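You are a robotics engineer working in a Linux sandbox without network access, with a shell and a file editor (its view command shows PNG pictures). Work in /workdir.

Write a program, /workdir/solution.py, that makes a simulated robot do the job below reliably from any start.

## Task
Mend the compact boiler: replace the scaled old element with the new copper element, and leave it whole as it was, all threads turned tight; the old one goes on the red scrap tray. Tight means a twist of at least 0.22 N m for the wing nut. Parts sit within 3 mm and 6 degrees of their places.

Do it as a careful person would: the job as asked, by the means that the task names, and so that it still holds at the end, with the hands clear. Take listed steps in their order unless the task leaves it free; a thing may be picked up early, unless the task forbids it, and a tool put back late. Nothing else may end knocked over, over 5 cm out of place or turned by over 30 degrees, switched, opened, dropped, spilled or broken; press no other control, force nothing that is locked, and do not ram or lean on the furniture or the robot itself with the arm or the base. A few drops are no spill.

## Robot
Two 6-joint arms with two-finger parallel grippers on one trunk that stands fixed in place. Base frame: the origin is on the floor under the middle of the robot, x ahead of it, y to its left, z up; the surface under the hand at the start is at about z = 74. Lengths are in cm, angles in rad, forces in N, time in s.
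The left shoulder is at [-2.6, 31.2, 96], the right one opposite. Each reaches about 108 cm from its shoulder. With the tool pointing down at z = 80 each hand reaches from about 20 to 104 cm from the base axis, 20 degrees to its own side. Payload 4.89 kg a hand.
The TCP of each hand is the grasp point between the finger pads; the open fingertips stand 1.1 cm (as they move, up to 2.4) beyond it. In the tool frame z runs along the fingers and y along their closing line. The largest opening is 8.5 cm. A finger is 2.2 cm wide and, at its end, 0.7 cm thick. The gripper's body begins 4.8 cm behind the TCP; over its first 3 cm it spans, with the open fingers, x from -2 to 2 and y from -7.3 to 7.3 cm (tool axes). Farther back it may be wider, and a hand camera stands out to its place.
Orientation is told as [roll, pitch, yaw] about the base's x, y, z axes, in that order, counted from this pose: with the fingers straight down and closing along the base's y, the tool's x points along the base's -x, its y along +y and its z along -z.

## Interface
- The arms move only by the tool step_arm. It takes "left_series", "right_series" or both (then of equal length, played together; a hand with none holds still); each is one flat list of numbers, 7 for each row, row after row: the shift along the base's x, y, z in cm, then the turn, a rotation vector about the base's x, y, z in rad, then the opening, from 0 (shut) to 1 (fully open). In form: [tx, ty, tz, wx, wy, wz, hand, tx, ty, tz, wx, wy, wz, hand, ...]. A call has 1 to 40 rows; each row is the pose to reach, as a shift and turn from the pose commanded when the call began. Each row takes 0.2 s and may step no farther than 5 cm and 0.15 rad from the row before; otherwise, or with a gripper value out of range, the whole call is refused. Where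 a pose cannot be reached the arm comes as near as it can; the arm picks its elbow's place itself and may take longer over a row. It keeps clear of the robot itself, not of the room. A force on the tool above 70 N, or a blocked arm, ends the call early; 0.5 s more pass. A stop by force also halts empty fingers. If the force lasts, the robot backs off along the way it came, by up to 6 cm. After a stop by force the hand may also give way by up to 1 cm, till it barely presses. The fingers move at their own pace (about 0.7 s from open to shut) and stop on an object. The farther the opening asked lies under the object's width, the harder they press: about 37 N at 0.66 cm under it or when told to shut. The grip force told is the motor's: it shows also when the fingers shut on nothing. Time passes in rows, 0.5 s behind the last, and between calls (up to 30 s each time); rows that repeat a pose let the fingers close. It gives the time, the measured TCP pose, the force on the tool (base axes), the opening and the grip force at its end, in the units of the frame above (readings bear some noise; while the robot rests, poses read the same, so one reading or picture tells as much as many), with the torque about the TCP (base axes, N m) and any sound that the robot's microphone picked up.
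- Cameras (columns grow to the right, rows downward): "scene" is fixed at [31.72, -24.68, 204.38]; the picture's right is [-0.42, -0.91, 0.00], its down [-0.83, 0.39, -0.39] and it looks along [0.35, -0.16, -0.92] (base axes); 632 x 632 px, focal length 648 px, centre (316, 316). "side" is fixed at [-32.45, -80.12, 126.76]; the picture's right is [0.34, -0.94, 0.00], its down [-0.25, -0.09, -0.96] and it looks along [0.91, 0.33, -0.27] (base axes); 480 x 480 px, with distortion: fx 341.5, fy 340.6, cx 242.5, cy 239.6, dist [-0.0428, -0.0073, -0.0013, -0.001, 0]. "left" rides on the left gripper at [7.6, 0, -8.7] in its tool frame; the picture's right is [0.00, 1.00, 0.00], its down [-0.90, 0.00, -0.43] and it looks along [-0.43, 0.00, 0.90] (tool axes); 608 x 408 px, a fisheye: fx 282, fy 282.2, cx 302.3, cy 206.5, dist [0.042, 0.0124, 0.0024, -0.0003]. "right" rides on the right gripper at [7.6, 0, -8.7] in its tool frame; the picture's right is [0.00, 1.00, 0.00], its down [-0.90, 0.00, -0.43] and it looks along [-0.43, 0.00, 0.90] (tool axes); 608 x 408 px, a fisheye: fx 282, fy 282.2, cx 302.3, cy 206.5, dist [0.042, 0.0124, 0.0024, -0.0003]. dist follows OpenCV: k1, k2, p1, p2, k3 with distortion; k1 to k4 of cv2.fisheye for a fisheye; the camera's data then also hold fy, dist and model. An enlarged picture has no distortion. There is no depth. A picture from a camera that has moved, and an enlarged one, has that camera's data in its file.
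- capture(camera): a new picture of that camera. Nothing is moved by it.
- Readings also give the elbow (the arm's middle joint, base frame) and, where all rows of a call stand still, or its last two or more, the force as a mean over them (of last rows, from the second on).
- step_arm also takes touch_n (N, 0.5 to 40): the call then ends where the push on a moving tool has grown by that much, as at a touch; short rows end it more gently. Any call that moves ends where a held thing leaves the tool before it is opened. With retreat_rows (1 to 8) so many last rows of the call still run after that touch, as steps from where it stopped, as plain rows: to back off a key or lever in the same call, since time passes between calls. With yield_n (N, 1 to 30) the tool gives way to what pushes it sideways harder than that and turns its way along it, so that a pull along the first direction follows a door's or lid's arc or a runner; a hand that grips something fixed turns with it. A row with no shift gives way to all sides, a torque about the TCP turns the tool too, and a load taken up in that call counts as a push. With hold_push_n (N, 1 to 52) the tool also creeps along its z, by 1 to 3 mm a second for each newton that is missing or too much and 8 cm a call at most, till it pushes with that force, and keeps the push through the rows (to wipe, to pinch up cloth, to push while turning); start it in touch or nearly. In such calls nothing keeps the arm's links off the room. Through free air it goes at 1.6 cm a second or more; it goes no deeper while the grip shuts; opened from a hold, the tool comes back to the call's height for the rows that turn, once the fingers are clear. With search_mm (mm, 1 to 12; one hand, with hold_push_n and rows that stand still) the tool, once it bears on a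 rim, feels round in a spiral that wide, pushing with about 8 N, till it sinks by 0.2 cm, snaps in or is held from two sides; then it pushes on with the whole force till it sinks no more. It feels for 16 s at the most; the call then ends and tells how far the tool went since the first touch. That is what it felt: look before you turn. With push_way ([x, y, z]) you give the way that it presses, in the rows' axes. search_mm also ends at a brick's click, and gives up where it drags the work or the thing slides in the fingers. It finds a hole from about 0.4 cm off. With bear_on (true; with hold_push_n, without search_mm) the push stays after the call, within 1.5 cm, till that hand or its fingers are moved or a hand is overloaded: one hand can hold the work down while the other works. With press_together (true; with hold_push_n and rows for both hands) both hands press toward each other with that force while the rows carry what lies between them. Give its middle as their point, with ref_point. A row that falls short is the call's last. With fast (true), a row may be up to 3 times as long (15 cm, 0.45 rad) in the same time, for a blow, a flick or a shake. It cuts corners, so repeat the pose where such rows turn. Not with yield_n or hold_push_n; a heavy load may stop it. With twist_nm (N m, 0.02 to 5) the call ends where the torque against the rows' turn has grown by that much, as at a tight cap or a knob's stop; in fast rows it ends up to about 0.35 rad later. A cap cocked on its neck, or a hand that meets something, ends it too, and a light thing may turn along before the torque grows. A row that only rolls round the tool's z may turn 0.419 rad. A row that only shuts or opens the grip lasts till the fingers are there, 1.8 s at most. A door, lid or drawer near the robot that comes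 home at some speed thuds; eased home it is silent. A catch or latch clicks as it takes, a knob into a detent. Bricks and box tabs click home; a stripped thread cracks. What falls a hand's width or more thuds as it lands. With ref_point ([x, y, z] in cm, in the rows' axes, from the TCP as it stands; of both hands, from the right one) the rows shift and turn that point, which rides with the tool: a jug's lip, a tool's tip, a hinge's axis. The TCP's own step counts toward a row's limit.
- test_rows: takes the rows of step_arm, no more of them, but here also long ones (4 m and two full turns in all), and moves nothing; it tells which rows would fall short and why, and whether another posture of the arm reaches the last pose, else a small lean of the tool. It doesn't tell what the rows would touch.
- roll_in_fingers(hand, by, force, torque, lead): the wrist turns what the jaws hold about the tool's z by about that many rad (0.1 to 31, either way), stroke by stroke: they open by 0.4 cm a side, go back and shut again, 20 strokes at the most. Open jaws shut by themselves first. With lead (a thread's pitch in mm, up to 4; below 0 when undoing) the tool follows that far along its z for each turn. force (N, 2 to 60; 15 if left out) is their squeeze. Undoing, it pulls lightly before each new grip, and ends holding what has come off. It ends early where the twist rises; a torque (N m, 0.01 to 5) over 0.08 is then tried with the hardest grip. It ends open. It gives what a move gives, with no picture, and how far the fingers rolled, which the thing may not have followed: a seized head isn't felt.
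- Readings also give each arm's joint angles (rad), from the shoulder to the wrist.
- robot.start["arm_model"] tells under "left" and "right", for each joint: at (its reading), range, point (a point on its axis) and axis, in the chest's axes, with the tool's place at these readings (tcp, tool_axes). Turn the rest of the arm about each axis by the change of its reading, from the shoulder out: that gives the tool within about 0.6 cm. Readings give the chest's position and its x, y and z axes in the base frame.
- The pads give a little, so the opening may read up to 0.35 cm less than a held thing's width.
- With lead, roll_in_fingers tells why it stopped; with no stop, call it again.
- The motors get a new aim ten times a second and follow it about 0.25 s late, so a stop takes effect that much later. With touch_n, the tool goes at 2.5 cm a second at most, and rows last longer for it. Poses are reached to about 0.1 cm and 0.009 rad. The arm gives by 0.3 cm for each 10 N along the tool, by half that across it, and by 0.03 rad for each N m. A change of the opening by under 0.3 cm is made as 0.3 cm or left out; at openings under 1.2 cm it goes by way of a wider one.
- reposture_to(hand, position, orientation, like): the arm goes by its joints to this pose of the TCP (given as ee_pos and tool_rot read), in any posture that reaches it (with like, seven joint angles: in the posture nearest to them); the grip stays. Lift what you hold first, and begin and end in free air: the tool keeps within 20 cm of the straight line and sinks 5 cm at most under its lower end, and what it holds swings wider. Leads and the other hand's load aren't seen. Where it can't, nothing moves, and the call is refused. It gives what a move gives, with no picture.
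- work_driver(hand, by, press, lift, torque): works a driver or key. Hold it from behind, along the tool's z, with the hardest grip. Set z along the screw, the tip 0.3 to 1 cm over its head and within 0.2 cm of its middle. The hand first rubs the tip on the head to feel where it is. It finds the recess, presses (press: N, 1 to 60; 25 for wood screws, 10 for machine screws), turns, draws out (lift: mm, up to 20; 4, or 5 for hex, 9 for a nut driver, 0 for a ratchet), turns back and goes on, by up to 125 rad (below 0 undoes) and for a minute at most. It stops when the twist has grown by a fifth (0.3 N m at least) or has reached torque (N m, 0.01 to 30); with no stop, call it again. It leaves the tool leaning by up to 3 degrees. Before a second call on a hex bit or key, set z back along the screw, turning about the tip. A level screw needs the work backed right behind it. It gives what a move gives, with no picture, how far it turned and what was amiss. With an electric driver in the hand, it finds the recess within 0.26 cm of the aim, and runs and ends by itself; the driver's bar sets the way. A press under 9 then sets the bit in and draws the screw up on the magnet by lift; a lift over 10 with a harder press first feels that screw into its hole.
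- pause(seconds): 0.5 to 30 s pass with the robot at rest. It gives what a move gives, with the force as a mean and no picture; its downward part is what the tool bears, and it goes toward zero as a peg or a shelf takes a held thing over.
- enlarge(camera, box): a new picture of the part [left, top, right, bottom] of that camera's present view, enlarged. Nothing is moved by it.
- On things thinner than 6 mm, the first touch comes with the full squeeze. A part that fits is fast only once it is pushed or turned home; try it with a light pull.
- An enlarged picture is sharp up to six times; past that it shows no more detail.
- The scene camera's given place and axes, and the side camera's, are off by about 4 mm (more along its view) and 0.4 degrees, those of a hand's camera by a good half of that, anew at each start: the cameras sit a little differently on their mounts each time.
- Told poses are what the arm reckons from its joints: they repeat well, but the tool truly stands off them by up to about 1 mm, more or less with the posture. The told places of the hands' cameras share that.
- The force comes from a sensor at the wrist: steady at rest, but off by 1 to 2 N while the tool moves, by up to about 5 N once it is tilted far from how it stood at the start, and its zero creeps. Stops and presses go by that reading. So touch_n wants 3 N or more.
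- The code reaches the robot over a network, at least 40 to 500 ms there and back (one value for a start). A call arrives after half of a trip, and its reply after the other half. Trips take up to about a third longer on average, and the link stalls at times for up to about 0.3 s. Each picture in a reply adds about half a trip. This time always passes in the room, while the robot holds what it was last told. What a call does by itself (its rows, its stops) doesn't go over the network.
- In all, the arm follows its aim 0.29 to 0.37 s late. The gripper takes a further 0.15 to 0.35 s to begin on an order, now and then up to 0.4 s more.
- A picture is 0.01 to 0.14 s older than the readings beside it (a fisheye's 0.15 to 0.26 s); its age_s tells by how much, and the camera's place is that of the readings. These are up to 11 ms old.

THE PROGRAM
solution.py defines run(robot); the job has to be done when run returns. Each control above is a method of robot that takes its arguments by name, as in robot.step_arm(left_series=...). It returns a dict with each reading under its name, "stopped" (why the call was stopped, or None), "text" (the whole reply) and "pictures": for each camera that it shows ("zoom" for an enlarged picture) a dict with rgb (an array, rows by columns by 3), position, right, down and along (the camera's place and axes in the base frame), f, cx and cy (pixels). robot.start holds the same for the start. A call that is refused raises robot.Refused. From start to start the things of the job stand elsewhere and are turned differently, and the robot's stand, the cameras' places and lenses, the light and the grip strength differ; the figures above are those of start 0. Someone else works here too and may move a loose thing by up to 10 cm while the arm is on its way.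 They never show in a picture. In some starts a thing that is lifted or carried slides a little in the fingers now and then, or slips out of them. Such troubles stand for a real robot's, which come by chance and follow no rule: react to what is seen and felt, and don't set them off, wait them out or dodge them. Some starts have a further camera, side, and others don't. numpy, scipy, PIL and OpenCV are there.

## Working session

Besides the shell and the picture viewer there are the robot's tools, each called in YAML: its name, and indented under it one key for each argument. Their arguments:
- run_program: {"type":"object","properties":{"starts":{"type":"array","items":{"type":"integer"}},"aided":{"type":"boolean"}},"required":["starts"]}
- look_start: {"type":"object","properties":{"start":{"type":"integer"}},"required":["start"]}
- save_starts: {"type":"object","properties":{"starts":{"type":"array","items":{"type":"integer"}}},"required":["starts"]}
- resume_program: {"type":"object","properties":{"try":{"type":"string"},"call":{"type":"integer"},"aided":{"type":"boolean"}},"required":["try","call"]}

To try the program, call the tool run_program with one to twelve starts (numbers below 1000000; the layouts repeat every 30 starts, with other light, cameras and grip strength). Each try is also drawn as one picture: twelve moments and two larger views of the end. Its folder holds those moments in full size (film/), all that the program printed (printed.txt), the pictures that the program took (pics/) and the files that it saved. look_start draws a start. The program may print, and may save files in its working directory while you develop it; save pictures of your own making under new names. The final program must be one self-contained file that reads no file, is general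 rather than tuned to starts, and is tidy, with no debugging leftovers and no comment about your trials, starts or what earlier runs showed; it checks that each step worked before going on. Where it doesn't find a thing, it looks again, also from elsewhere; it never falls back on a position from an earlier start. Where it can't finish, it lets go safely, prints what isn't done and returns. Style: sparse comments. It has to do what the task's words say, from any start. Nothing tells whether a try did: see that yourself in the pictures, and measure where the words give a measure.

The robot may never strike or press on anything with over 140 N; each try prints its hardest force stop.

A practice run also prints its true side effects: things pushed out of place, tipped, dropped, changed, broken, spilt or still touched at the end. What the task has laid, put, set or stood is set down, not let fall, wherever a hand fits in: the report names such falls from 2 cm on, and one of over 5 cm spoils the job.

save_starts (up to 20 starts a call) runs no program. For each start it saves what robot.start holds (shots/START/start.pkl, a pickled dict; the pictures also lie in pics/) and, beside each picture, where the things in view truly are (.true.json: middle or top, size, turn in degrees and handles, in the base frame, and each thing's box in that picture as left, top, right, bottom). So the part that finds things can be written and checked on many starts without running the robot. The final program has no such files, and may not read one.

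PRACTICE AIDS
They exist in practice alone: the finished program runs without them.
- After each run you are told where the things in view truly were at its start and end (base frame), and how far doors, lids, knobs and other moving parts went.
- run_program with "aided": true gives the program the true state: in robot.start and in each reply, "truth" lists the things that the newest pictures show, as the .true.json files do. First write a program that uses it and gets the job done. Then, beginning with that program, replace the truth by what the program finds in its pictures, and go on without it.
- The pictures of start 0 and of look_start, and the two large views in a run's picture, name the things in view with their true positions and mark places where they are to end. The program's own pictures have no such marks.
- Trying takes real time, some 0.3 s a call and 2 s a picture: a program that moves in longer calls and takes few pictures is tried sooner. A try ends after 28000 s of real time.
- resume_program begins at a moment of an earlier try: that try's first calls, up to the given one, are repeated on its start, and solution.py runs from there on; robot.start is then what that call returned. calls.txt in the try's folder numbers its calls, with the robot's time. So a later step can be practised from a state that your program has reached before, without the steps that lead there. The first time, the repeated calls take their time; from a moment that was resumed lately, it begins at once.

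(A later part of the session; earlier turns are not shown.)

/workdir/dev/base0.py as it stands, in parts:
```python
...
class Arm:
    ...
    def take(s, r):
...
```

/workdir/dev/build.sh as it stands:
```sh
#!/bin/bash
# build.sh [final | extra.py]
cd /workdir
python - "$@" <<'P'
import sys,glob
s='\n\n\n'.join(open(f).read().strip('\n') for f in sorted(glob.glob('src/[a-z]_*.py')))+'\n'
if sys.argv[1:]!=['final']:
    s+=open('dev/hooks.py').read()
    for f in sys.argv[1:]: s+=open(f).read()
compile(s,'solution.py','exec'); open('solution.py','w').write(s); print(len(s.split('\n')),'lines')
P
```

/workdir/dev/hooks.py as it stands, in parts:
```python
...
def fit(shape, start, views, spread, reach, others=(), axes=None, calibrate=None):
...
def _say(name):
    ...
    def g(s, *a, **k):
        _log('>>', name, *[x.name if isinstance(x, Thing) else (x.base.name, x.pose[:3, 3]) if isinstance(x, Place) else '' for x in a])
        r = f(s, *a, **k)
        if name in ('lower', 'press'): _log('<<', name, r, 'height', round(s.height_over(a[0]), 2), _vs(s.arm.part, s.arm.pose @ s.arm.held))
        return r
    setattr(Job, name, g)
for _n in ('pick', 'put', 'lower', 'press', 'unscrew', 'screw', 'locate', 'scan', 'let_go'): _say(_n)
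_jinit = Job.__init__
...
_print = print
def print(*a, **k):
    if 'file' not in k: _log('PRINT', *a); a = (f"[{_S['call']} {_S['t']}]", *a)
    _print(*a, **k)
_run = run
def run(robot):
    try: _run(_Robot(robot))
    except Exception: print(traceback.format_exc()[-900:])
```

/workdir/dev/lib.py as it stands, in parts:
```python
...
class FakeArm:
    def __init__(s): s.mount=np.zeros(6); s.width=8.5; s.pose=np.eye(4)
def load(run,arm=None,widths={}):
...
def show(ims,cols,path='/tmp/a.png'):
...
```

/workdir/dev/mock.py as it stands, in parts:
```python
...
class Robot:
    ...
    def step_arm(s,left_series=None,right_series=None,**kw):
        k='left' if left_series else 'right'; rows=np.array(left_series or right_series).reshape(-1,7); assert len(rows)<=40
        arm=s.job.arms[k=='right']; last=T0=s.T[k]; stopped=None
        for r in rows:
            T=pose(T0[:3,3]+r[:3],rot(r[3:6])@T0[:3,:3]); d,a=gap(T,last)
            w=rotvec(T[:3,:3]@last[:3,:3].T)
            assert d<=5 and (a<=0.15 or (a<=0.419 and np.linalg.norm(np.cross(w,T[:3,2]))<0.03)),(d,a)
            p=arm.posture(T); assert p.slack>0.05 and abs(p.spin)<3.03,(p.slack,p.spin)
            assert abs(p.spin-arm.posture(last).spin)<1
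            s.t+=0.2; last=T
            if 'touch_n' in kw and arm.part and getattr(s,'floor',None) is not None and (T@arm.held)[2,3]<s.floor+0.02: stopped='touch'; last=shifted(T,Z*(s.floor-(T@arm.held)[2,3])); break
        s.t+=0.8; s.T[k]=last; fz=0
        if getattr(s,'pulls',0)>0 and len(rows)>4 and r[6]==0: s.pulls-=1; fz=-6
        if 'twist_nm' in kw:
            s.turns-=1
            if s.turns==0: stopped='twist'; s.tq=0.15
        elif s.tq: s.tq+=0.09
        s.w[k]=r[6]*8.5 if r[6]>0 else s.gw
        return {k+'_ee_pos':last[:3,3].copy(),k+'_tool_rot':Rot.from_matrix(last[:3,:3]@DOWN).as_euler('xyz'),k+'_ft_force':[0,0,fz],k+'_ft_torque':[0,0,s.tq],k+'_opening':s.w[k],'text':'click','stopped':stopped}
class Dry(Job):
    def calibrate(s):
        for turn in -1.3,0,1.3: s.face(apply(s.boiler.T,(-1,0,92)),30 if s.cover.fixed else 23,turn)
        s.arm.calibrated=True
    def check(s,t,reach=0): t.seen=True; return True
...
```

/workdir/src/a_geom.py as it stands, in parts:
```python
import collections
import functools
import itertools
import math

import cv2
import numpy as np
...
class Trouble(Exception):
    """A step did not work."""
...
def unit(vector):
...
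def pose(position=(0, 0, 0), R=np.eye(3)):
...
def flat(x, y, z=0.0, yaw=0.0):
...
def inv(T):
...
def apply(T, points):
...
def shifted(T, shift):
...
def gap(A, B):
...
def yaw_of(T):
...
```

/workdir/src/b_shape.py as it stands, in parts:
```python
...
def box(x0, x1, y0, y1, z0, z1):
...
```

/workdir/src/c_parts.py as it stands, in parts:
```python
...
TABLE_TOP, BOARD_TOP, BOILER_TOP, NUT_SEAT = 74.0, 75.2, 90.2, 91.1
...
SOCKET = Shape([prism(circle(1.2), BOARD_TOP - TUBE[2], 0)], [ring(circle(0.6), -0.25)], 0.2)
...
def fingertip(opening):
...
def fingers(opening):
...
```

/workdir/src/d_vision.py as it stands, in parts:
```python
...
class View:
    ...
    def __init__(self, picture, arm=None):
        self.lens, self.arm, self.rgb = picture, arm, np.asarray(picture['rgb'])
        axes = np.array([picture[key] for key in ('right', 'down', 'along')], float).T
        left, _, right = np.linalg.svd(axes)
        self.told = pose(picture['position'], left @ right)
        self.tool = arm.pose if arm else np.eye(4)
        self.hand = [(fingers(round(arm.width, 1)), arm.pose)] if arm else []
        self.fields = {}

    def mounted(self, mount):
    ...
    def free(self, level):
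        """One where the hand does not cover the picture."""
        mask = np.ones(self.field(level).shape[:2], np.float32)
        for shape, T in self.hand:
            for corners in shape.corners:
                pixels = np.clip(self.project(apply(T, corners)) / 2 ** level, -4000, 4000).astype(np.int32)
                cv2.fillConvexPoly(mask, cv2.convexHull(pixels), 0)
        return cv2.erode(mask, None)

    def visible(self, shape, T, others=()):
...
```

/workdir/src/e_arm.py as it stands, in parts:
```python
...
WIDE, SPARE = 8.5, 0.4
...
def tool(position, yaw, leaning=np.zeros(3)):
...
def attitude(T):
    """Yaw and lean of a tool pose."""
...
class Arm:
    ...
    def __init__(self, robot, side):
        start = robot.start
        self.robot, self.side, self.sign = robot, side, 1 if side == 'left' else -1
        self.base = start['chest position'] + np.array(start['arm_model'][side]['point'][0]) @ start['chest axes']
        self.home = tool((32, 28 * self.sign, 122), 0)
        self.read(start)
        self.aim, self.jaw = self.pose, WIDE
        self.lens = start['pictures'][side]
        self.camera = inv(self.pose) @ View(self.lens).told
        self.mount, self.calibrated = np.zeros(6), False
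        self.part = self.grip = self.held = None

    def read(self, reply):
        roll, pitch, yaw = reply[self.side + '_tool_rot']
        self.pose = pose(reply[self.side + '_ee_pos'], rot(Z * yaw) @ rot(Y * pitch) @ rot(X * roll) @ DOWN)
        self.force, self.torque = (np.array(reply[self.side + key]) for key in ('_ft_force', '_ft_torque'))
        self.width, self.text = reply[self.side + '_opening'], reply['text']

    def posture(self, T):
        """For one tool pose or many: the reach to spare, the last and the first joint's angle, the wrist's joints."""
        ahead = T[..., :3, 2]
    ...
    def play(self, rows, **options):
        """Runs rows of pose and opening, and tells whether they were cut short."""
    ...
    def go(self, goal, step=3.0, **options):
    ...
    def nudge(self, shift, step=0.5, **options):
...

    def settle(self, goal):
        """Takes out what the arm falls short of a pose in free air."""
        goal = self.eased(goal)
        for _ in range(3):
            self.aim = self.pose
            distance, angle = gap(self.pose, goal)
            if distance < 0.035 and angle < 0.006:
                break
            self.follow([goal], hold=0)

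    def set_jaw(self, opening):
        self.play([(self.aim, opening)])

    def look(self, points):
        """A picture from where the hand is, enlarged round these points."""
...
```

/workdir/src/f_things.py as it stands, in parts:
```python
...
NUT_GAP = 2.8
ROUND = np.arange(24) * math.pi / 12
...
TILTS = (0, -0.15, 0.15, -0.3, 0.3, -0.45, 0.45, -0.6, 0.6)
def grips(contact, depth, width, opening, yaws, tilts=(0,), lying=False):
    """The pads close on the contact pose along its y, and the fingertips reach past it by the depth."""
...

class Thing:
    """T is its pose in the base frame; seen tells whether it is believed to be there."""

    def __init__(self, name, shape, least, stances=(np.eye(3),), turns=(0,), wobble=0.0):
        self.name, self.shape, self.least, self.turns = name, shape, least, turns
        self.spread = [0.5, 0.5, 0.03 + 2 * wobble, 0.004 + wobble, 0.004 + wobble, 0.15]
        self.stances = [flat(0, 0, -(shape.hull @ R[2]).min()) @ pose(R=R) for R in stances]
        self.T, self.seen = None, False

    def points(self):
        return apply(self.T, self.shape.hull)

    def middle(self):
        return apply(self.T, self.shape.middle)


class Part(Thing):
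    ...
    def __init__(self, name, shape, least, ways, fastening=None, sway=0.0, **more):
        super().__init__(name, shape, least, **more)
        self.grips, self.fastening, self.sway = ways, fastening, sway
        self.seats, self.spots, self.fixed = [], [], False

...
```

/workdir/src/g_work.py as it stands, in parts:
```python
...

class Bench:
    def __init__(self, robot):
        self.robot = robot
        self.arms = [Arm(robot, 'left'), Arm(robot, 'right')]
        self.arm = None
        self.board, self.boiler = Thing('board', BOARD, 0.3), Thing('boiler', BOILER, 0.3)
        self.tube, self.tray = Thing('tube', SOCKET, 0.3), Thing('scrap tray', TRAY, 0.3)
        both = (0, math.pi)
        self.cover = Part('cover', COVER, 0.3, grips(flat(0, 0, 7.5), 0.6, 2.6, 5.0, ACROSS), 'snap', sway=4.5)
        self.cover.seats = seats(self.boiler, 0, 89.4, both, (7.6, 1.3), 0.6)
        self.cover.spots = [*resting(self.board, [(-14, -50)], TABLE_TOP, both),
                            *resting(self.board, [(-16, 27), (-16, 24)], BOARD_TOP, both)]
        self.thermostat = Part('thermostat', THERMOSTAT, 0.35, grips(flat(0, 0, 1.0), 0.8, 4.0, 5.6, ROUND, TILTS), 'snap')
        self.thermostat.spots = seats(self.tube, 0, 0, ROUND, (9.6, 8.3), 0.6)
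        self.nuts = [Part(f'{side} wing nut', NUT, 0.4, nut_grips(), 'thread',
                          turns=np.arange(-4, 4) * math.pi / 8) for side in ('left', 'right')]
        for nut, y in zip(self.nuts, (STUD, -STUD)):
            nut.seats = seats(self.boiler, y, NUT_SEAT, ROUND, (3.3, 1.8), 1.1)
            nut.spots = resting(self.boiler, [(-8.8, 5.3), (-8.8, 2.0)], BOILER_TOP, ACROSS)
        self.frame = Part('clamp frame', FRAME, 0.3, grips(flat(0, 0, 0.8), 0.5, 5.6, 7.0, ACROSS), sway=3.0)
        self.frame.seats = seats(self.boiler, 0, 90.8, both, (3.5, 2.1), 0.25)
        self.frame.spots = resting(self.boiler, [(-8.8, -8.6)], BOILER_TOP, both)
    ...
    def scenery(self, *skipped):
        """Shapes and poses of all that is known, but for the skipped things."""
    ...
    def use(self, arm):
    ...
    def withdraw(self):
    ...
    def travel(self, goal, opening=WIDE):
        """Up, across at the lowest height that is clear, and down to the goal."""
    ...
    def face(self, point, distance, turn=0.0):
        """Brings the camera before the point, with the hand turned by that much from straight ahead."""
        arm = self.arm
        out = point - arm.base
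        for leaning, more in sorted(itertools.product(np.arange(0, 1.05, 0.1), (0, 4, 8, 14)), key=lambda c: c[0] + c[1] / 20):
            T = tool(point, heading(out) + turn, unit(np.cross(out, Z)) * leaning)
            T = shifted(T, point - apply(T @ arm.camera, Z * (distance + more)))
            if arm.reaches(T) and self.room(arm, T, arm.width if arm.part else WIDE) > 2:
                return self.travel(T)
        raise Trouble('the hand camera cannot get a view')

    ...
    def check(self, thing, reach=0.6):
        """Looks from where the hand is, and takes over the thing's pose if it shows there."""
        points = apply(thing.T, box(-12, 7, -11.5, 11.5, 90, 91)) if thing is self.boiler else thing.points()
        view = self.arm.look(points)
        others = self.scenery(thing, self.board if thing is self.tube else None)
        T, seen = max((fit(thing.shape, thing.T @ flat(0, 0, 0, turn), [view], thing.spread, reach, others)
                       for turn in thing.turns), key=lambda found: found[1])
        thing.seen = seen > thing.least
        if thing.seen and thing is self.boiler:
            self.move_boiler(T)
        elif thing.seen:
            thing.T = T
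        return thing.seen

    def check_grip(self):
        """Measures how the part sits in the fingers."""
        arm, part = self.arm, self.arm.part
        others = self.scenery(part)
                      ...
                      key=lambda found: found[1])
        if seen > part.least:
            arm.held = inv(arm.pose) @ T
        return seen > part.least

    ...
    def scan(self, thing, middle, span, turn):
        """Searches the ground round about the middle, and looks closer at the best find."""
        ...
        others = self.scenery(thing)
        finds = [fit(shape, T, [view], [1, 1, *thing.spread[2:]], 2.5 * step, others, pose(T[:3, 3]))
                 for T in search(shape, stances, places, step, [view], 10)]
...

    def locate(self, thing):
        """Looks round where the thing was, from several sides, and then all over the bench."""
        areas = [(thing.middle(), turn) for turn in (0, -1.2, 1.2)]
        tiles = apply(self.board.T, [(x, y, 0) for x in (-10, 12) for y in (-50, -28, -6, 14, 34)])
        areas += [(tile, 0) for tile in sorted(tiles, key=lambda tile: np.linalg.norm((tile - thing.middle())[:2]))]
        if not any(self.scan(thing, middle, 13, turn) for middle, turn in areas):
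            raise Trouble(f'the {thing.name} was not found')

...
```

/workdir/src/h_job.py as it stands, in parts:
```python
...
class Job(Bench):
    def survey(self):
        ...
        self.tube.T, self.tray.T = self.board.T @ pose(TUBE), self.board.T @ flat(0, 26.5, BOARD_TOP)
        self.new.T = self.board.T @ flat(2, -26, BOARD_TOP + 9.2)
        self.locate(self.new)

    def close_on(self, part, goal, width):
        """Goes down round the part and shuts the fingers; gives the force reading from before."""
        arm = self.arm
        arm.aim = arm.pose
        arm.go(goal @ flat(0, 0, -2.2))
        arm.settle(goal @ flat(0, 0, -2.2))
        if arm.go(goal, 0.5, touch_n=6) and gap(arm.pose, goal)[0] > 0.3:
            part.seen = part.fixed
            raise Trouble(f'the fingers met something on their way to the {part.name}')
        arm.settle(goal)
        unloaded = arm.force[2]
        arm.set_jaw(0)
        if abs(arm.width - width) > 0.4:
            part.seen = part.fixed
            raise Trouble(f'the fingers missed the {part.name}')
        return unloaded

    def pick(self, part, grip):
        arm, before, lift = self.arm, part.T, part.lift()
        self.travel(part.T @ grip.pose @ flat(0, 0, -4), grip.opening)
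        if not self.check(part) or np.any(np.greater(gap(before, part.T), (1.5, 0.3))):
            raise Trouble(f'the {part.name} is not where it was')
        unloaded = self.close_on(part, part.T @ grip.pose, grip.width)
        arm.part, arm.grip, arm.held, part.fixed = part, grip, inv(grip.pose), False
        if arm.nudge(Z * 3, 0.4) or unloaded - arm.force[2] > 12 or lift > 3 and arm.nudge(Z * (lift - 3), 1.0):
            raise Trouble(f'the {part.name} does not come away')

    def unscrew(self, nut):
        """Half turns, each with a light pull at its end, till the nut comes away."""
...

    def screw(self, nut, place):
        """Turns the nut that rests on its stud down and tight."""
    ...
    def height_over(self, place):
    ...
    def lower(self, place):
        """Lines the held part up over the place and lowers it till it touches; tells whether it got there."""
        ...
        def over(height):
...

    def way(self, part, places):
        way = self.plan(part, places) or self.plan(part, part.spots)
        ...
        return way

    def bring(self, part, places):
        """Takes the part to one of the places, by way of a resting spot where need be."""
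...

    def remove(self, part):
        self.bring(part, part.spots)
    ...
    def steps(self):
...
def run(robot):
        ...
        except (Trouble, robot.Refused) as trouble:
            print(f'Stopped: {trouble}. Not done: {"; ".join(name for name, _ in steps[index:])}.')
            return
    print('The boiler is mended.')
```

```bash
cd /workdir; python - <<'P'
import re
def sub(f,a,b,n=1):
    s=open(f).read(); assert s.count(a)>=1,(f,a); open(f,'w').write(s.replace(a,b) if n==0 else s.replace(a,b,n))
# ---- arm
s=open('src/e_arm.py').read()
i=s.index('    def settle(self, goal):'); j=s.index('    def set_jaw')
s=s[:i]+'''    def approach(self, goals, step=0.5, **options):
        """Goes from goal to goal, each time making up for what the arm has fallen short."""
        for goal in goals:
            self.aim = self.pose
            if self.go(goal, step, hold=0, **options):
                return True
        return False

'''+s[j:]
open('src/e_arm.py','w').write(s)
# ---- things
s=open('src/f_things.py').read()
i=s.index('class Thing:'); j=s.index('    def points(self):')
s=s[:i]+'''class Thing:
    """T is its pose in the base frame; seen tells whether it is believed to be there.

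    least is the share of its edges that a picture has to show. It repeats after a turn by period, 0 if it is round."""

    def __init__(self, name, shape, least, period=math.pi, stances=(np.eye(3),), turns=(0,), wobble=0.0):
        self.name, self.shape, self.least = name, shape, least
        self.period, self.turns, self.wobble = period, turns, wobble
        self.stances = [flat(0, 0, -(shape.hull @ R[2]).min()) @ pose(R=R) for R in stances]
        self.T, self.seen, self.fixed = None, False, False

    def spread(self):
        wobble = 0 if self.fixed else self.wobble
        return [0.5, 0.5, 2 * wobble, wobble, wobble, 0.15 if self.period else 0]

'''+s[j:]
s=s.replace("self.seats, self.spots, self.fixed = [], [], False","self.seats, self.spots = [], []")
open('src/f_things.py','w').write(s)
# ---- bench
f='src/g_work.py'
sub(f,"Thing('tube', SOCKET, 0.3)","Thing('tube', SOCKET, 0.3, 0)")
sub(f,"grips(flat(0, 0, 1.0), 0.8, 4.0, 5.6, ROUND, TILTS), 'snap')","grips(flat(0, 0, 1.0), 0.8, 4.0, 5.6, ROUND, TILTS),\n                               'snap', period=0)")
sub(f,"""        points = apply(thing.T, box(-12, 7, -11.5, 11.5, 90, 91)) if thing is self.boiler else thing.points()
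        view = self.arm.look(points)
        others = self.scenery(thing, self.board if thing is self.tube else None)
        T, seen = max((fit(thing.shape, thing.T @ flat(0, 0, 0, turn), [view], thing.spread, reach, others)
""","""        points = apply(thing.T, box(-12, 7, -11.5, 11.5, 90, 91)) if thing is self.boiler else thing.points()
        view = self.arm.look(points)
        others = self.scenery(thing, self.board if thing is self.tube else None)
        if self.arm.part and len(view.visible(thing.shape, thing.T, others)) < 25:
            return thing.seen
        T, seen = max((fit(thing.shape, thing.T @ flat(0, 0, 0, turn), [view], thing.spread(), reach, others)
""")
sub(f,"""        if seen > part.least:
            arm.held = inv(arm.pose) @ T
""","""        if not part.period:
            T = T @ flat(0, 0, 0, -yaw_of(inv(part.T) @ T))
        if seen > part.least:
            arm.held = inv(arm.pose) @ T
""")
sub(f,"[1, 1, *thing.spread[2:]]","[1, 1, *thing.spread()[2:]]")
sub(f,"""            T = shifted(T, point - apply(T @ arm.camera, Z * (distance + more)))
""","""            T = shifted(T, point - apply(T @ arm.camera, sight * (distance + more)))
""")
sub(f,"""        out = point - arm.base
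""","""        out, sight = point - arm.base, unit(Z - 0.5 * Y) if arm.part else Z
""")
sub('src/d_vision.py',"""        self.hand = [(fingers(round(arm.width, 1)), arm.pose)] if arm else []
""","""        self.hand = [(fingers(round(arm.width, 1)), arm.pose)] if arm else []
        self.load = [(arm.part.shape, arm.pose @ arm.held)] if arm and arm.part else []
""")
sub('src/d_vision.py',"        for shape, T in self.hand:\n            for corners","        for shape, T in self.hand + self.load:\n            for corners")
sub('dev/lib.py',"s.pose=np.eye(4)","s.pose=np.eye(4); s.part=None")
P
python - <<'P'
s=open('/workdir/src/h_job.py').read()
i=s.index('    def close_on('); j=s.index('    def unscrew(')
s=s[:i]+'''    def close_on(self, part, goal, width):
        """Goes down round the part and shuts the fingers; gives the force reading from before."""
        arm = self.arm
        arm.approach([goal @ flat(0, 0, -2.4)], 1.0)
        if arm.approach([goal @ flat(0, 0, -0.8), goal], touch_n=6) and gap(arm.pose, goal)[0] > 0.3:
            part.seen = part.fixed
            raise Trouble(f'the fingers met something on their way to the {part.name}')
        unloaded = arm.force[2]
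        arm.set_jaw(0)
        if abs(arm.width - width) > 0.4:
            part.seen = part.fixed
            raise Trouble(f'the fingers missed the {part.name}')
        return unloaded

    def pick(self, part, grip):
        arm, before, lift = self.arm, part.T, part.lift()
        self.travel(part.T @ grip.pose @ flat(0, 0, -4), grip.opening)
        if not self.check(part) or np.any(np.greater(gap(before, part.T), (1.5, 0.3))):
            raise Trouble(f'the {part.name} is not where it was')
        unloaded = self.close_on(part, part.T @ grip.pose, grip.width)
        arm.part, arm.grip, arm.held, fixed, part.fixed = part, grip, inv(grip.pose), part.fixed, False
        if arm.nudge(Z * 3, 0.4) or unloaded - arm.force[2] > 12:
            arm.part, part.fixed = None, fixed
            raise Trouble(f'the {part.name} does not come away')
        if lift > 3:
            arm.nudge(Z * (lift - 3), 1.0)

'''+s[j:]
i=s.index('            arm.aim = arm.pose\n            if height - lower > 4:'); j=s.index('    def way(')
s=s[:i]+'''            if arm.approach([over(lower + 0.6), over(lower)][len(place.stops) < 2:], touch_n=5):
                return False
        arm.approach([over(-0.8)], 0.25 if place.stops[-1] < 3 else 0.5, touch_n=3.5)
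        if self.height_over(place) > place.play and len(place.stops) > 1:
            arm.play([(arm.aim, 0)] * 3, hold_push_n=8, search_mm=3, push_way=[0, 0, -1])
        return self.height_over(place) < place.play

    def press(self, part):
        """Pushes on the part's top with shut fingertips, harder and harder, till it snaps in."""
        arm = self.arm
        top = apply(part.T, Z * (part.shape.high[2] + fingertip(0)))
        arm.go(tool(top + Z, attitude(arm.pose)[0]), 1.0)
        arm.set_jaw(0)
        unloaded = arm.force[2]
        arm.nudge(-1.8 * Z, 0.25, touch_n=4)
        for _ in range(9):
            if 'snap' in arm.sounds or arm.force[2] - unloaded > 50:
                break
            arm.nudge(-0.45 * Z, 0.25, hold=0)
        arm.nudge(Z * (3 + (arm.force[2] - unloaded) / 17), 1.0)
        arm.set_jaw(part.grips[0].opening)
        if 'snap' not in arm.sounds:
            raise Trouble(f'the {part.name} does not snap in')

    def put(self, place):
        arm, part, grip = self.arm, self.arm.part, self.arm.grip
        fasten = any(place is seat for seat in part.seats)
        arm.sounds.clear()
        if not self.lower(place):
            arm.aim = arm.pose
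            arm.nudge(Z * max(place.stops[0] - self.height_over(place), 0), 0.7)
            raise Trouble(f'the {part.name} does not go into its place')
        part.T = arm.pose @ arm.held
        part.T = flat(*part.T[:2, 3], (place.base.T @ place.pose)[2, 3], yaw_of(part.T))
        if fasten and part.fastening == 'thread':
            self.screw(part, place)
        else:
            arm.part, part.fixed = None, fasten
            arm.set_jaw(grip.opening)
        arm.go(arm.aim @ flat(0, 0, -4), 1.0)
        if fasten and part.fastening == 'snap' and 'snap' not in arm.sounds:
            self.press(part)
        if not self.check(part):
            raise Trouble(f'the {part.name} is not seen where it was put')
        if fasten and not part.fastening and self.check(self.boiler):
            if np.any(np.greater(gap(part.T, place.base.T @ place.pose), (0.22, 0.07))):
                raise Trouble(f'the {part.name} sits askew')

    def back_off(self):
        """Opens fingers that carry nothing, and draws them back."""
        arm = self.arm
        arm.aim = arm.pose
        if not arm.part:
            arm.set_jaw(min(WIDE, max(arm.width + 1.3, NUT_GAP)) if arm.jaw == 0 else arm.jaw)
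            arm.go(arm.aim @ flat(0, 0, -4), 1.0)

    def let_go(self):
        """Sets down what the hand still holds, and takes the hand away."""
        arm = self.arm
        try:
            if arm.part:
                self.put(self.way(arm.part, arm.part.spots)[2])
        except Trouble:
            if arm.part:
                arm.nudge(-40 * Z, 0.5, touch_n=4)
                arm.part = None
        self.back_off()
        self.withdraw()

'''+s[j:]
i=s.index('    def bring('); j=s.index('    def remove(')
s=s[:i]+'''    def take(self, part, places):
        if not part.seen:
            self.locate(part)
        if part.fixed and part.fastening == 'thread':
            return self.unscrew(part)
        arm, grip, _ = self.way(part, places)
        self.use(arm)
        self.pick(part, grip)

    def bring(self, part, places):
        """Takes the part to one of the places, by way of a resting spot where need be."""
        for _ in range(8):
            try:
                if not places[0].base.seen:
                    self.locate(places[0].base)
                if self.arm.part is not part:
                    self.take(part, places)
                place = self.way(part, places)[2]
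                self.put(place)
                if any(place is wanted for wanted in places):
                    return
            except Trouble as trouble:
                print(f'Trying again: {trouble}.')
                self.back_off()
        raise Trouble(f'the {part.name} could not be brought to its place')

'''+s[j:]
s=s.replace("""        self.new.T = self.board.T @ flat(2, -26, BOARD_TOP + 9.2)
""","""        self.board.seen = self.tube.seen = self.tray.seen = True
        self.new.T = self.board.T @ flat(2, -26, BOARD_TOP + 9.2)
""")
s=s.replace("""Not done: {"; ".join(name for name, _ in steps[index:])}.')
            return
""","""Not done: {"; ".join(name for name, _ in steps[index:])}.')
            with contextlib.suppress(Trouble, robot.Refused):
                if job.arm:
                    job.let_go()
            return
""")
open('/workdir/src/h_job.py','w').write(s)
s=open('/workdir/src/a_geom.py').read().replace("import collections\n","import collections\nimport contextlib\n").replace("import math\n","import math\nimport re\n"); open('/workdir/src/a_geom.py','w').write(s)
s=open('/workdir/src/e_arm.py').read()
s=s.replace("        self.read(start)\n","        self.sounds = set()\n        self.read(start)\n")
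s=s.replace("""reply[self.side + '_opening'], reply['text']
""","""reply[self.side + '_opening'], reply['text']
        self.sounds.update(re.findall(r'\\w+', self.text.partition('heard:')[2].partition('\\n')[0]))
""")
open('/workdir/src/e_arm.py','w').write(s)
s=open('/workdir/dev/hooks.py').read()
s=s.replace("if name in ('lower', 'press'):","if name == 'lower':").replace("'scan', 'let_go')","'scan', 'let_go', 'back_off')")
open('/workdir/dev/hooks.py','w').write(s)
s=open('/workdir/dev/mock.py').read().replace("'text':'click'","'text':'heard: snap'"); open('/workdir/dev/mock.py','w').write(s)
P
cd /workdir; python dev/mock.py 0 2 13 2>&1 | tail -50
```

```text
layout 0 new at [  9.892 -27.377  84.4  ]
   cover           right pick lean 0.00 spin  0.99 slack 11.9 | put (-16.0,27.0) lean 0.00 spin  0.61 slack  3.7 w 2.6
   thermostat      right pick lean 0.00 spin -0.05 slack 13.0 | put (-10.2,-33.1) lean 0.00 spin  0.41 slack 42.3 w 4.0
Trying again: the hand camera cannot get a view.
Trying again: the hand camera cannot get a view.
Trying again: the hand camera cannot get a view.
Trying again: the hand camera cannot get a view.
Trying again: the hand camera cannot get a view.
Trying again: the hand camera cannot get a view.
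Trying again: the hand camera cannot get a view.
Trying again: the hand camera cannot get a view.
   FAIL take the left wing nut off the left wing nut could not be brought to its place
layout 2 new at [ 12.446 -27.5    78.733]
   cover           right pick lean 0.00 spin  1.01 slack  1.1 | put (-14.0,-50.0) lean 0.00 spin  1.69 slack 39.9 w 2.6
   thermostat      right pick lean 0.15 spin -0.31 slack  5.8 | put (-10.2,-33.1) lean 0.15 spin  0.08 slack 34.9 w 4.0
Trying again: the hand camera cannot get a view.
Trying again: the hand camera cannot get a view.
Trying again: the hand camera cannot get a view.
Trying again: the hand camera cannot get a view.
Trying again: the hand camera cannot get a view.
Trying again: the hand camera cannot get a view.
Trying again: the hand camera cannot get a view.
Trying again: the hand camera cannot get a view.
   FAIL take the left wing nut off the left wing nut could not be brought to its place
layout 13 new at [ -7.645 -28.715  84.4  ]
   cover           right pick lean 0.00 spin  0.91 slack  3.4 | put (-14.0,-50.0) lean 0.00 spin  1.60 slack 46.6 w 2.6
   new element     right pick lean 0.00 spin -0.85 slack 30.5 | put (-10.5,-23.5) lean 0.00 spin  0.06 slack 29.7 w 2.04
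   thermostat      right pick lean 0.00 spin -0.14 slack  4.4 | put (-10.2,-33.1) lean 0.00 spin  0.22 slack 35.6 w 4.0
Trying again: the hand camera cannot get a view.
Trying again: the hand camera cannot get a view.
Trying again: the hand camera cannot get a view.
Trying again: the hand camera cannot get a view.
Trying again: the hand camera cannot get a view.
Trying again: the hand camera cannot get a view.
Trying again: the hand camera cannot get a view.
Trying again: the hand camera cannot get a view.
   FAIL take the left wing nut off the left wing nut could not be brought to its place
```

```bash
cd /workdir; python - <<'P'
def sub(f,a,b,n=1):
    s=open(f).read(); assert s.count(a)>=1,(f,a); open(f,'w').write(s.replace(a,b) if n==0 else s.replace(a,b,n))
f='src/g_work.py'
sub(f,'''        areas = [(thing.middle(), turn) for turn in (0, -1.2, 1.2)]
''','''        for turn in SIDES if thing.fixed else ():
            self.face(thing.middle(), 17 + thing.shape.radius, turn)
            if self.check(thing, 1.2):
                return
        areas = [(thing.middle(), turn) for turn in SIDES]
''')
sub(f,"        if not any(self.scan(thing, middle, 13, turn) for middle, turn in areas):","        if thing.fixed or not any(self.scan(thing, middle, 13, turn) for middle, turn in areas):")
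sub(f,"class Bench:\n","SIDES = (0, -1.2, 1.2)\n\n\nclass Bench:\n")
sub('src/h_job.py',"self.board.seen = self.tube.seen = self.tray.seen = True","self.board.seen = self.tube.seen = self.tray.seen = self.boiler.fixed = self.tube.fixed = True")
sub('dev/mock.py',"        s.arm.calibrated=True","        s.arm.calibrated=s.boiler.seen=True")
P
python dev/mock.py 0 2 13 2>&1 | tail -50; for n in 1 3 4 5 6 7 8 9 10 11 12 14; do python dev/mock.py $n | tail -1; done; dev/build.sh
```

```text
layout 0 new at [  9.892 -27.377  84.4  ]
   cover           right pick lean 0.00 spin  0.99 slack 11.9 | put (-16.0,27.0) lean 0.00 spin  0.61 slack  3.7 w 2.6
   thermostat      right pick lean 0.00 spin -0.05 slack 13.0 | put (-10.2,-33.1) lean 0.00 spin  0.41 slack 42.3 w 4.0
   left wing nut   right pick lean 0.00 spin  0.29 slack  7.2 | put (-8.8,5.3) lean 0.00 spin -0.71 slack 15.9 w 1.47
   right wing nut  right pick lean 0.00 spin  0.29 slack 17.3 | put (-8.8,2.0) lean 0.00 spin -0.67 slack 18.4 w 1.47
   clamp frame     right pick lean 0.00 spin  0.99 slack 13.9 | put (-8.8,-8.6) lean 0.00 spin  1.03 slack 25.9 w 5.6
   old element     right pick lean 0.15 spin  0.49 slack 17.5 | put (-2.5,25.0) lean 0.15 spin  0.23 slack  1.9 w 2.04
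   new element     right pick lean 0.00 spin  0.08 slack 21.3 | put (0.0,0.0) lean 0.00 spin  0.47 slack 13.6 w 2.04
   clamp frame     right pick lean 0.00 spin  1.03 slack 25.9 | put (0.0,0.0) lean 0.00 spin  0.99 slack 13.9 w 5.6
   left wing nut   right pick lean 0.00 spin -0.71 slack 15.9 | put (0.0,7.8) lean 0.00 spin  0.91 slack  8.3 w 1.47
   right wing nut  right pick lean 0.00 spin -0.67 slack 18.4 | put (-0.0,-7.8) lean 0.00 spin  1.09 slack 18.5 w 1.47
   thermostat      right pick lean 0.00 spin  0.14 slack 42.3 | put (0.0,0.0) lean 0.00 spin -0.05 slack 13.0 w 4.0
   cover           right pick lean 0.00 spin  0.61 slack  3.7 | put (0.0,0.0) lean 0.00 spin  0.99 slack 11.9 w 2.6
   ok sim 492s cpu 1.7s
layout 2 new at [ 12.446 -27.5    78.733]
   cover           right pick lean 0.00 spin  1.01 slack  1.1 | put (-14.0,-50.0) lean 0.00 spin  1.69 slack 39.9 w 2.6
   thermostat      right pick lean 0.15 spin -0.31 slack  5.8 | put (-10.2,-33.1) lean 0.15 spin  0.08 slack 34.9 w 4.0
   left wing nut   left  pick lean 0.00 spin  0.29 slack  2.6 | put (-8.8,5.3) lean 0.00 spin  0.08 slack 11.6 w 1.47
   right wing nut  right pick lean 0.00 spin  0.29 slack  6.3 | put (-8.8,2.0) lean 0.00 spin -0.64 slack  7.7 w 1.47
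   clamp frame     right pick lean 0.00 spin  1.01 slack  2.8 | put (-8.8,-8.6) lean 0.00 spin  1.04 slack 14.9 w 5.6
   old element     left  pick lean 0.15 spin -0.68 slack  5.3 | put (0.0,26.5) lean 0.15 spin  0.08 slack 10.5 w 2.04
   new element     right pick lean 0.19 spin  1.36 slack 13.4 | put (-10.5,-23.5) lean 1.57 spin  1.57 slack 35.5 w 0.5
   new element     right pick lean 0.15 spin  0.74 slack 29.7 | put (0.0,0.0) lean 0.15 spin  0.50 slack  6.4 w 2.04
   clamp frame     right pick lean 0.00 spin  1.04 slack 14.9 | put (0.0,0.0) lean 0.00 spin  1.01 slack  2.8 w 5.6
   left wing nut   left  pick lean 0.00 spin  0.08 slack 11.6 | put (0.0,7.8) lean 0.00 spin  0.04 slack  3.6 w 1.47
   right wing nut  left  pick lean 0.10 spin  0.12 slack 13.5 | put (-0.0,-7.8) lean 0.10 spin -0.05 slack  2.1 w 1.47
   thermostat      right pick lean 0.15 spin  0.08 slack 34.9 | put (0.0,0.0) lean 0.15 spin -0.04 slack  6.1 w 4.0
   cover           right pick lean 0.00 spin  1.69 slack 39.9 | put (0.0,0.0) lean 0.00 spin  1.01 slack  1.1 w 2.6
   ok sim 583s cpu 2.1s
layout 13 new at [ -7.645 -28.715  84.4  ]
   cover           right pick lean 0.00 spin  0.91 slack  3.4 | put (-14.0,-50.0) lean 0.00 spin  1.60 slack 46.6 w 2.6
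   new element     right pick lean 0.00 spin -0.85 slack 30.5 | put (-10.5,-23.5) lean 0.00 spin  0.06 slack 29.7 w 2.04
   thermostat      right pick lean 0.00 spin -0.14 slack  4.4 | put (-10.2,-33.1) lean 0.00 spin  0.22 slack 35.6 w 4.0
   left wing nut   right pick lean 0.08 spin  0.29 slack  0.5 | put (-8.8,5.3) lean 0.06 spin -0.80 slack  7.4 w 1.47
   right wing nut  right pick lean 0.00 spin  0.29 slack  9.2 | put (-8.8,2.0) lean 0.00 spin -0.75 slack  9.2 w 1.47
   clamp frame     right pick lean 0.00 spin  0.91 slack  5.2 | put (-8.8,-8.6) lean 0.00 spin  0.93 slack 17.2 w 5.6
   old element     right pick lean 0.60 spin  0.12 slack 20.0 | put (-2.5,25.0) lean 0.60 spin -0.09 slack  1.8 w 2.04
   new element     right pick lean 0.00 spin  0.06 slack 29.7 | put (0.0,0.0) lean 0.00 spin -1.71 slack  4.9 w 2.04
   clamp frame     right pick lean 0.00 spin  0.93 slack 17.2 | put (0.0,0.0) lean 0.00 spin  0.91 slack  5.2 w 5.6
   left wing nut   right pick lean 0.10 spin -0.80 slack  8.3 | put (0.0,7.8) lean 0.10 spin  0.06 slack  2.0 w 1.47
   right wing nut  right pick lean 0.00 spin -0.75 slack  9.2 | put (-0.0,-7.8) lean 0.00 spin  0.99 slack 10.3 w 1.47
   thermostat      right pick lean 0.00 spin -0.04 slack 35.6 | put (0.0,0.0) lean 0.00 spin -0.14 slack  4.4 w 4.0
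   cover           right pick lean 0.00 spin  1.60 slack 46.6 | put (0.0,0.0) lean 0.00 spin  0.91 slack  3.4 w 2.6
   ok sim 519s cpu 2.0s
   ok sim 494s cpu 1.8s
   ok sim 495s cpu 1.7s
   ok sim 491s cpu 1.7s
   ok sim 488s cpu 1.7s
   ok sim 489s cpu 1.7s
   ok sim 529s cpu 1.8s
   ok sim 491s cpu 1.7s
   ok sim 500s cpu 1.8s
   ok sim 526s cpu 1.9s
   ok sim 494s cpu 1.7s
   ok sim 518s cpu 1.7s
   ok sim 511s cpu 2.1s
1346 lines
```

```bash
cd /workdir; python - <<'P'
s=open('dev/hooks.py').read()
s=s.replace("    _print(*a, **k)\n","    _print(*a, **k)\n    if 'file' not in k and 'Trying again' in str(a):\n        _S['troubles'] = _S.get('troubles', 0) + 1\n        if _S['troubles'] > _MAXTROUBLE: raise RuntimeError('dev limit')\n_MAXTROUBLE = 4\n")
open('dev/hooks.py','w').write(s)
P
dev/build.sh
```

```text
1350 lines
```

run_program:
  starts: [0,2,7,13]
  aided: true

```text
start 0: the program ran to its end; ended at 833 s after 345 calls; force stops 0; side effects: none; picture: runs/013_start0/film.png
truly, at the start (base frame, cm): new copper element middle [73.3, -59.2, 81.2], turned -171.0 degrees; service cover middle [80.9, -31.1, 93.6], turned -125.0 degrees; red scrap tray top [95.9, -9.3, 75.6], turned -125.0 degrees
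truly, at the end (base frame, cm): new copper element middle [81.1, -31.2, 87.1], turned -124.0 degrees; service cover middle [81.0, -31.1, 93.6], turned -125.0 degrees; scaled old element middle [92.9, -9.3, 81.6], turned -125.0 degrees; red scrap tray top [96.0, -9.3, 75.6], turned -125.0 degrees
[345 832.8] The boiler is mended.

start 2: the program ran to its end; ended at 990 s after 364 calls; force stops 0; side effects: none; picture: runs/013_start2/film.png
truly, at the start (base frame, cm): new copper element middle [88.9, -29.5, 79.2], turned -2.0 degrees; service cover middle [82.7, -0.9, 93.6], turned -103.0 degrees; red scrap tray top [88.9, 24.8, 75.6], turned -103.0 degrees
truly, at the end (base frame, cm): oval gasket middle [82.8, -0.9, 90.0], turned -104.0 degrees; new copper element middle [82.8, -1.0, 87.1], turned 76.0 degrees; clamp frame middle [82.8, -0.9, 91.5], turned -103.0 degrees; wing nut middle [84.6, 6.6, 92.2], turned -27.0 degrees; wing nut middle [80.9, -8.5, 92.2], turned -47.0 degrees; stem thermostat middle [82.8, -0.9, 90.2], turned -88.0 degrees; service cover middle [82.8, -0.9, 93.6], turned -104.0 degrees; scaled old element middle [89.2, 24.8, 81.6], turned -43.0 degrees; red scrap tray top [88.9, 24.8, 75.6], turned -103.0 degrees
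[364 990.1] The boiler is mended.

start 7: the program crashed; ended at 1259 s after 468 calls; force stops 0; side effects: none; picture: runs/013_start7/film.png
truly, at the start (base frame, cm): new copper element middle [99.4, -6.6, 81.2], turned -134.0 degrees; service cover middle [86.6, 20.3, 93.6], turned -85.0 degrees; red scrap tray top [84.2, 46.7, 75.6], turned -85.0 degrees; scrap tray middle [84.2, 46.7, 76.7], turned -85.0 degrees
truly, at the end (base frame, cm): oval gasket middle [86.7, 20.4, 90.0], turned -85.0 degrees; new copper element middle [86.7, 20.3, 87.1], turned -86.0 degrees; clamp frame middle [86.7, 20.4, 91.5], turned -85.0 degrees; wing nut middle [86.0, 28.1, 92.2], turned -11.0 degrees; wing nut middle [87.4, 12.6, 92.2], turned -29.0 degrees; stem thermostat middle [85.7, 6.3, 80.2], turned 38.0 degrees; service cover middle [68.3, 45.7, 79.4], turned 95.0 degrees; scaled old element middle [84.3, 46.6, 81.6], turned -25.0 degrees; red scrap tray top [84.2, 46.7, 75.6], turned -85.0 degrees; scrap tray middle [84.2, 46.7, 76.7], turned -85.0 degrees; compact boiler middle [87.6, 20.4, 83.9], turned -85.0 degrees; repair board middle [85.4, 20.2, 79.7], turned -85.0 degrees
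During handling of the above exception, another exception occurred:

Traceback (most recent call last):
  File "solution.py", line 1348, in run
    try: _run(_Robot(robot))
         ~~~~^^^^^^^^^^^^^^^
  File "solution.py", line 1257, in run
    step()
    ~~~~^^
  File "solution.py", line 1225, in refit
    self.bring(part, part.seats)
    ~~~~~~~~~~^^^^^^^^^^^^^^^^^^
  File "solution.py", line 1217, in bring
    print(f'Trying again: {trouble}.')
    ~~~~~^^^^^^^^^^^^^^^^^^^^^^^^^^^^^
  File "solution.py", line 1344, in print
    if _S['troubles'] > _MAXTROUBLE: raise RuntimeError('dev limit')
                                     ^^^^^^^^^^^^^^^^^^^^^^^^^^^^^^^
RuntimeError: dev limit

Traceback (most recent call last):
  File "solution.py", line 1211, in bring
    self.take(part, places)
    ~~~~~~~~~^^^^^^^^^^^^^^
  File "solution.py", line 1197, in take
    self.locate(part)
    ~~~~~~~~~~~^^^^^^
  File "solution.py", line 1330, in g
    r = f(s, *a, **k)
  File "solution.py", line 898, in locate
    raise Trouble(f'the {thing.name} was not found')
<run_path>.Trouble: the thermostat was not found

During handling of the above exception, another exception occurred:

Traceback (most recent call last):
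  File "solution.py", line 1348, in run
    try: _run(_Robot(robot))
         ~~~~^^^^^^^^^^^^^^^
  File "solution.py", line 1257, in run
    step()
    ~~~~^^
  File "solution.py", line 1225, in refit
    self.bring(part, part.seats)
    ~~~~~~~~~~^^^^^^^^^^^^^^^^^^
  File "solution.py", line 1217, in bring
    print(f'Trying again: {trouble}.')
    ~~~~~^^^^^^^^^^^^^^^^^^^^^^^^^^^^^
  File "solution.py", line 1344, in print
    if _S['troubles'] > _MAXTROUBLE: raise RuntimeError('dev limit')
                                     ^^^^^^^^^^^^^^^^^^^^^^^^^^^^^^^
RuntimeError: dev limit

During handling of the above exception, another exception occurred:

Traceback (most recent call last):
  File "solution.py", line 1349, in run
    except Exception: print(traceback.format_exc()[-900:])
                      ~~~~~^^^^^^^^^^^^^^^^^^^^^^^^^^^^^^^
  File "solution.py", line 1344, in print
    if _S['troubles'] > _MAXTROUBLE: raise RuntimeError('dev limit')
                                     ^^^^^^^^^^^^^^^^^^^^^^^^^^^^^^^
RuntimeError: dev limit

start 13: the program crashed; ended at 212 s after 92 calls; force stops 0; side effects: sh stat is still touched; picture: runs/013_start13/film.png
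truly, at the start (base frame, cm): new copper element middle [66.0, -40.3, 81.2], turned -90.0 degrees; service cover middle [87.7, -20.0, 93.6], turned -122.0 degrees; red scrap tray top [101.8, 2.4, 75.6], turned -122.0 degrees
truly, at the end (base frame, cm): new copper element middle [62.7, -39.3, 80.9], turned -50.0 degrees; clamp frame middle [87.7, -19.4, 91.5], turned -124.0 degrees; wing nut middle [92.1, -12.9, 92.2], turned -124.0 degrees; wing nut middle [83.4, -25.8, 92.2], turned -124.0 degrees; stem thermostat middle [61.4, -42.0, 89.7], turned -124.0 degrees; service cover middle [49.0, -54.8, 78.2], turned -122.0 degrees; scaled old element middle [87.7, -19.4, 87.1], turned -124.0 degrees; red scrap tray top [102.0, 2.7, 75.6], turned -123.0 degrees; blue t-shirt middle [67.7, -72.1, 78.4], its own corners (two of the hem, then the upper outer ends) [[59.4, -67.8, 74.3], [69.6, -71.1, 74.2], [54.0, -78.7, 75.2], [65.1, -63.4, 74.1]], the middle of its top edge [75.4, -80.7, 74.4], 12% lying open; compact boiler middle [88.5, -19.9, 83.9], turned -124.0 degrees; repair board middle [86.8, -18.9, 79.7], turned -123.0 degrees
 its place')
<run_path>.Trouble: the thermostat does not go into its place

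During handling of the above exception, another exception occurred:

Traceback (most recent call last):
  File "solution.py", line 1348, in run
    try: _run(_Robot(robot))
         ~~~~^^^^^^^^^^^^^^^
  File "solution.py", line 1257, in run
    step()
    ~~~~^^
  File "solution.py", line 1222, in remove
    self.bring(part, part.spots)
    ~~~~~~~~~~^^^^^^^^^^^^^^^^^^
  File "solution.py", line 1217, in bring
    print(f'Trying again: {trouble}.')
    ~~~~~^^^^^^^^^^^^^^^^^^^^^^^^^^^^^
  File "solution.py", line 1344, in print
    if _S['troubles'] > _MAXTROUBLE: raise RuntimeError('dev limit')
                                     ^^^^^^^^^^^^^^^^^^^^^^^^^^^^^^^
RuntimeError: dev limit

Traceback (most recent call last):
  File "solution.py", line 1213, in bring
    self.put(place)
    ~~~~~~~~^^^^^^^
  File "solution.py", line 1330, in g
    r = f(s, *a, **k)
  File "solution.py", line 1151, in put
    raise Trouble(f'the {part.name} does not go into its place')
<run_path>.Trouble: the thermostat does not go into its place

During handling of the above exception, another exception occurred:

Traceback (most recent call last):
  File "solution.py", line 1348, in run
    try: _run(_Robot(robot))
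         ~~~~^^^^^^^^^^^^^^^
  File "solution.py", line 1257, in run
    step()
    ~~~~^^
  File "solution.py", line 1222, in remove
    self.bring(part, part.spots)
    ~~~~~~~~~~^^^^^^^^^^^^^^^^^^
  File "solution.py", line 1217, in bring
    print(f'Trying again: {trouble}.')
    ~~~~~^^^^^^^^^^^^^^^^^^^^^^^^^^^^^
  File "solution.py", line 1344, in print
    if _S['troubles'] > _MAXTROUBLE: raise RuntimeError('dev limit')
                                     ^^^^^^^^^^^^^^^^^^^^^^^^^^^^^^^
RuntimeError: dev limit

During handling of the above exception, another exception occurred:

Traceback (most recent call last):
  File "solution.py", line 1349, in run
    except Exception: print(traceback.format_exc()[-900:])
                      ~~~~~^^^^^^^^^^^^^^^^^^^^^^^^^^^^^^^
  File "solution.py", line 1344, in print
    if _S['troubles'] > _MAXTROUBLE: raise RuntimeError('dev limit')
                                     ^^^^^^^^^^^^^^^^^^^^^^^^^^^^^^^
RuntimeError: dev limit
```

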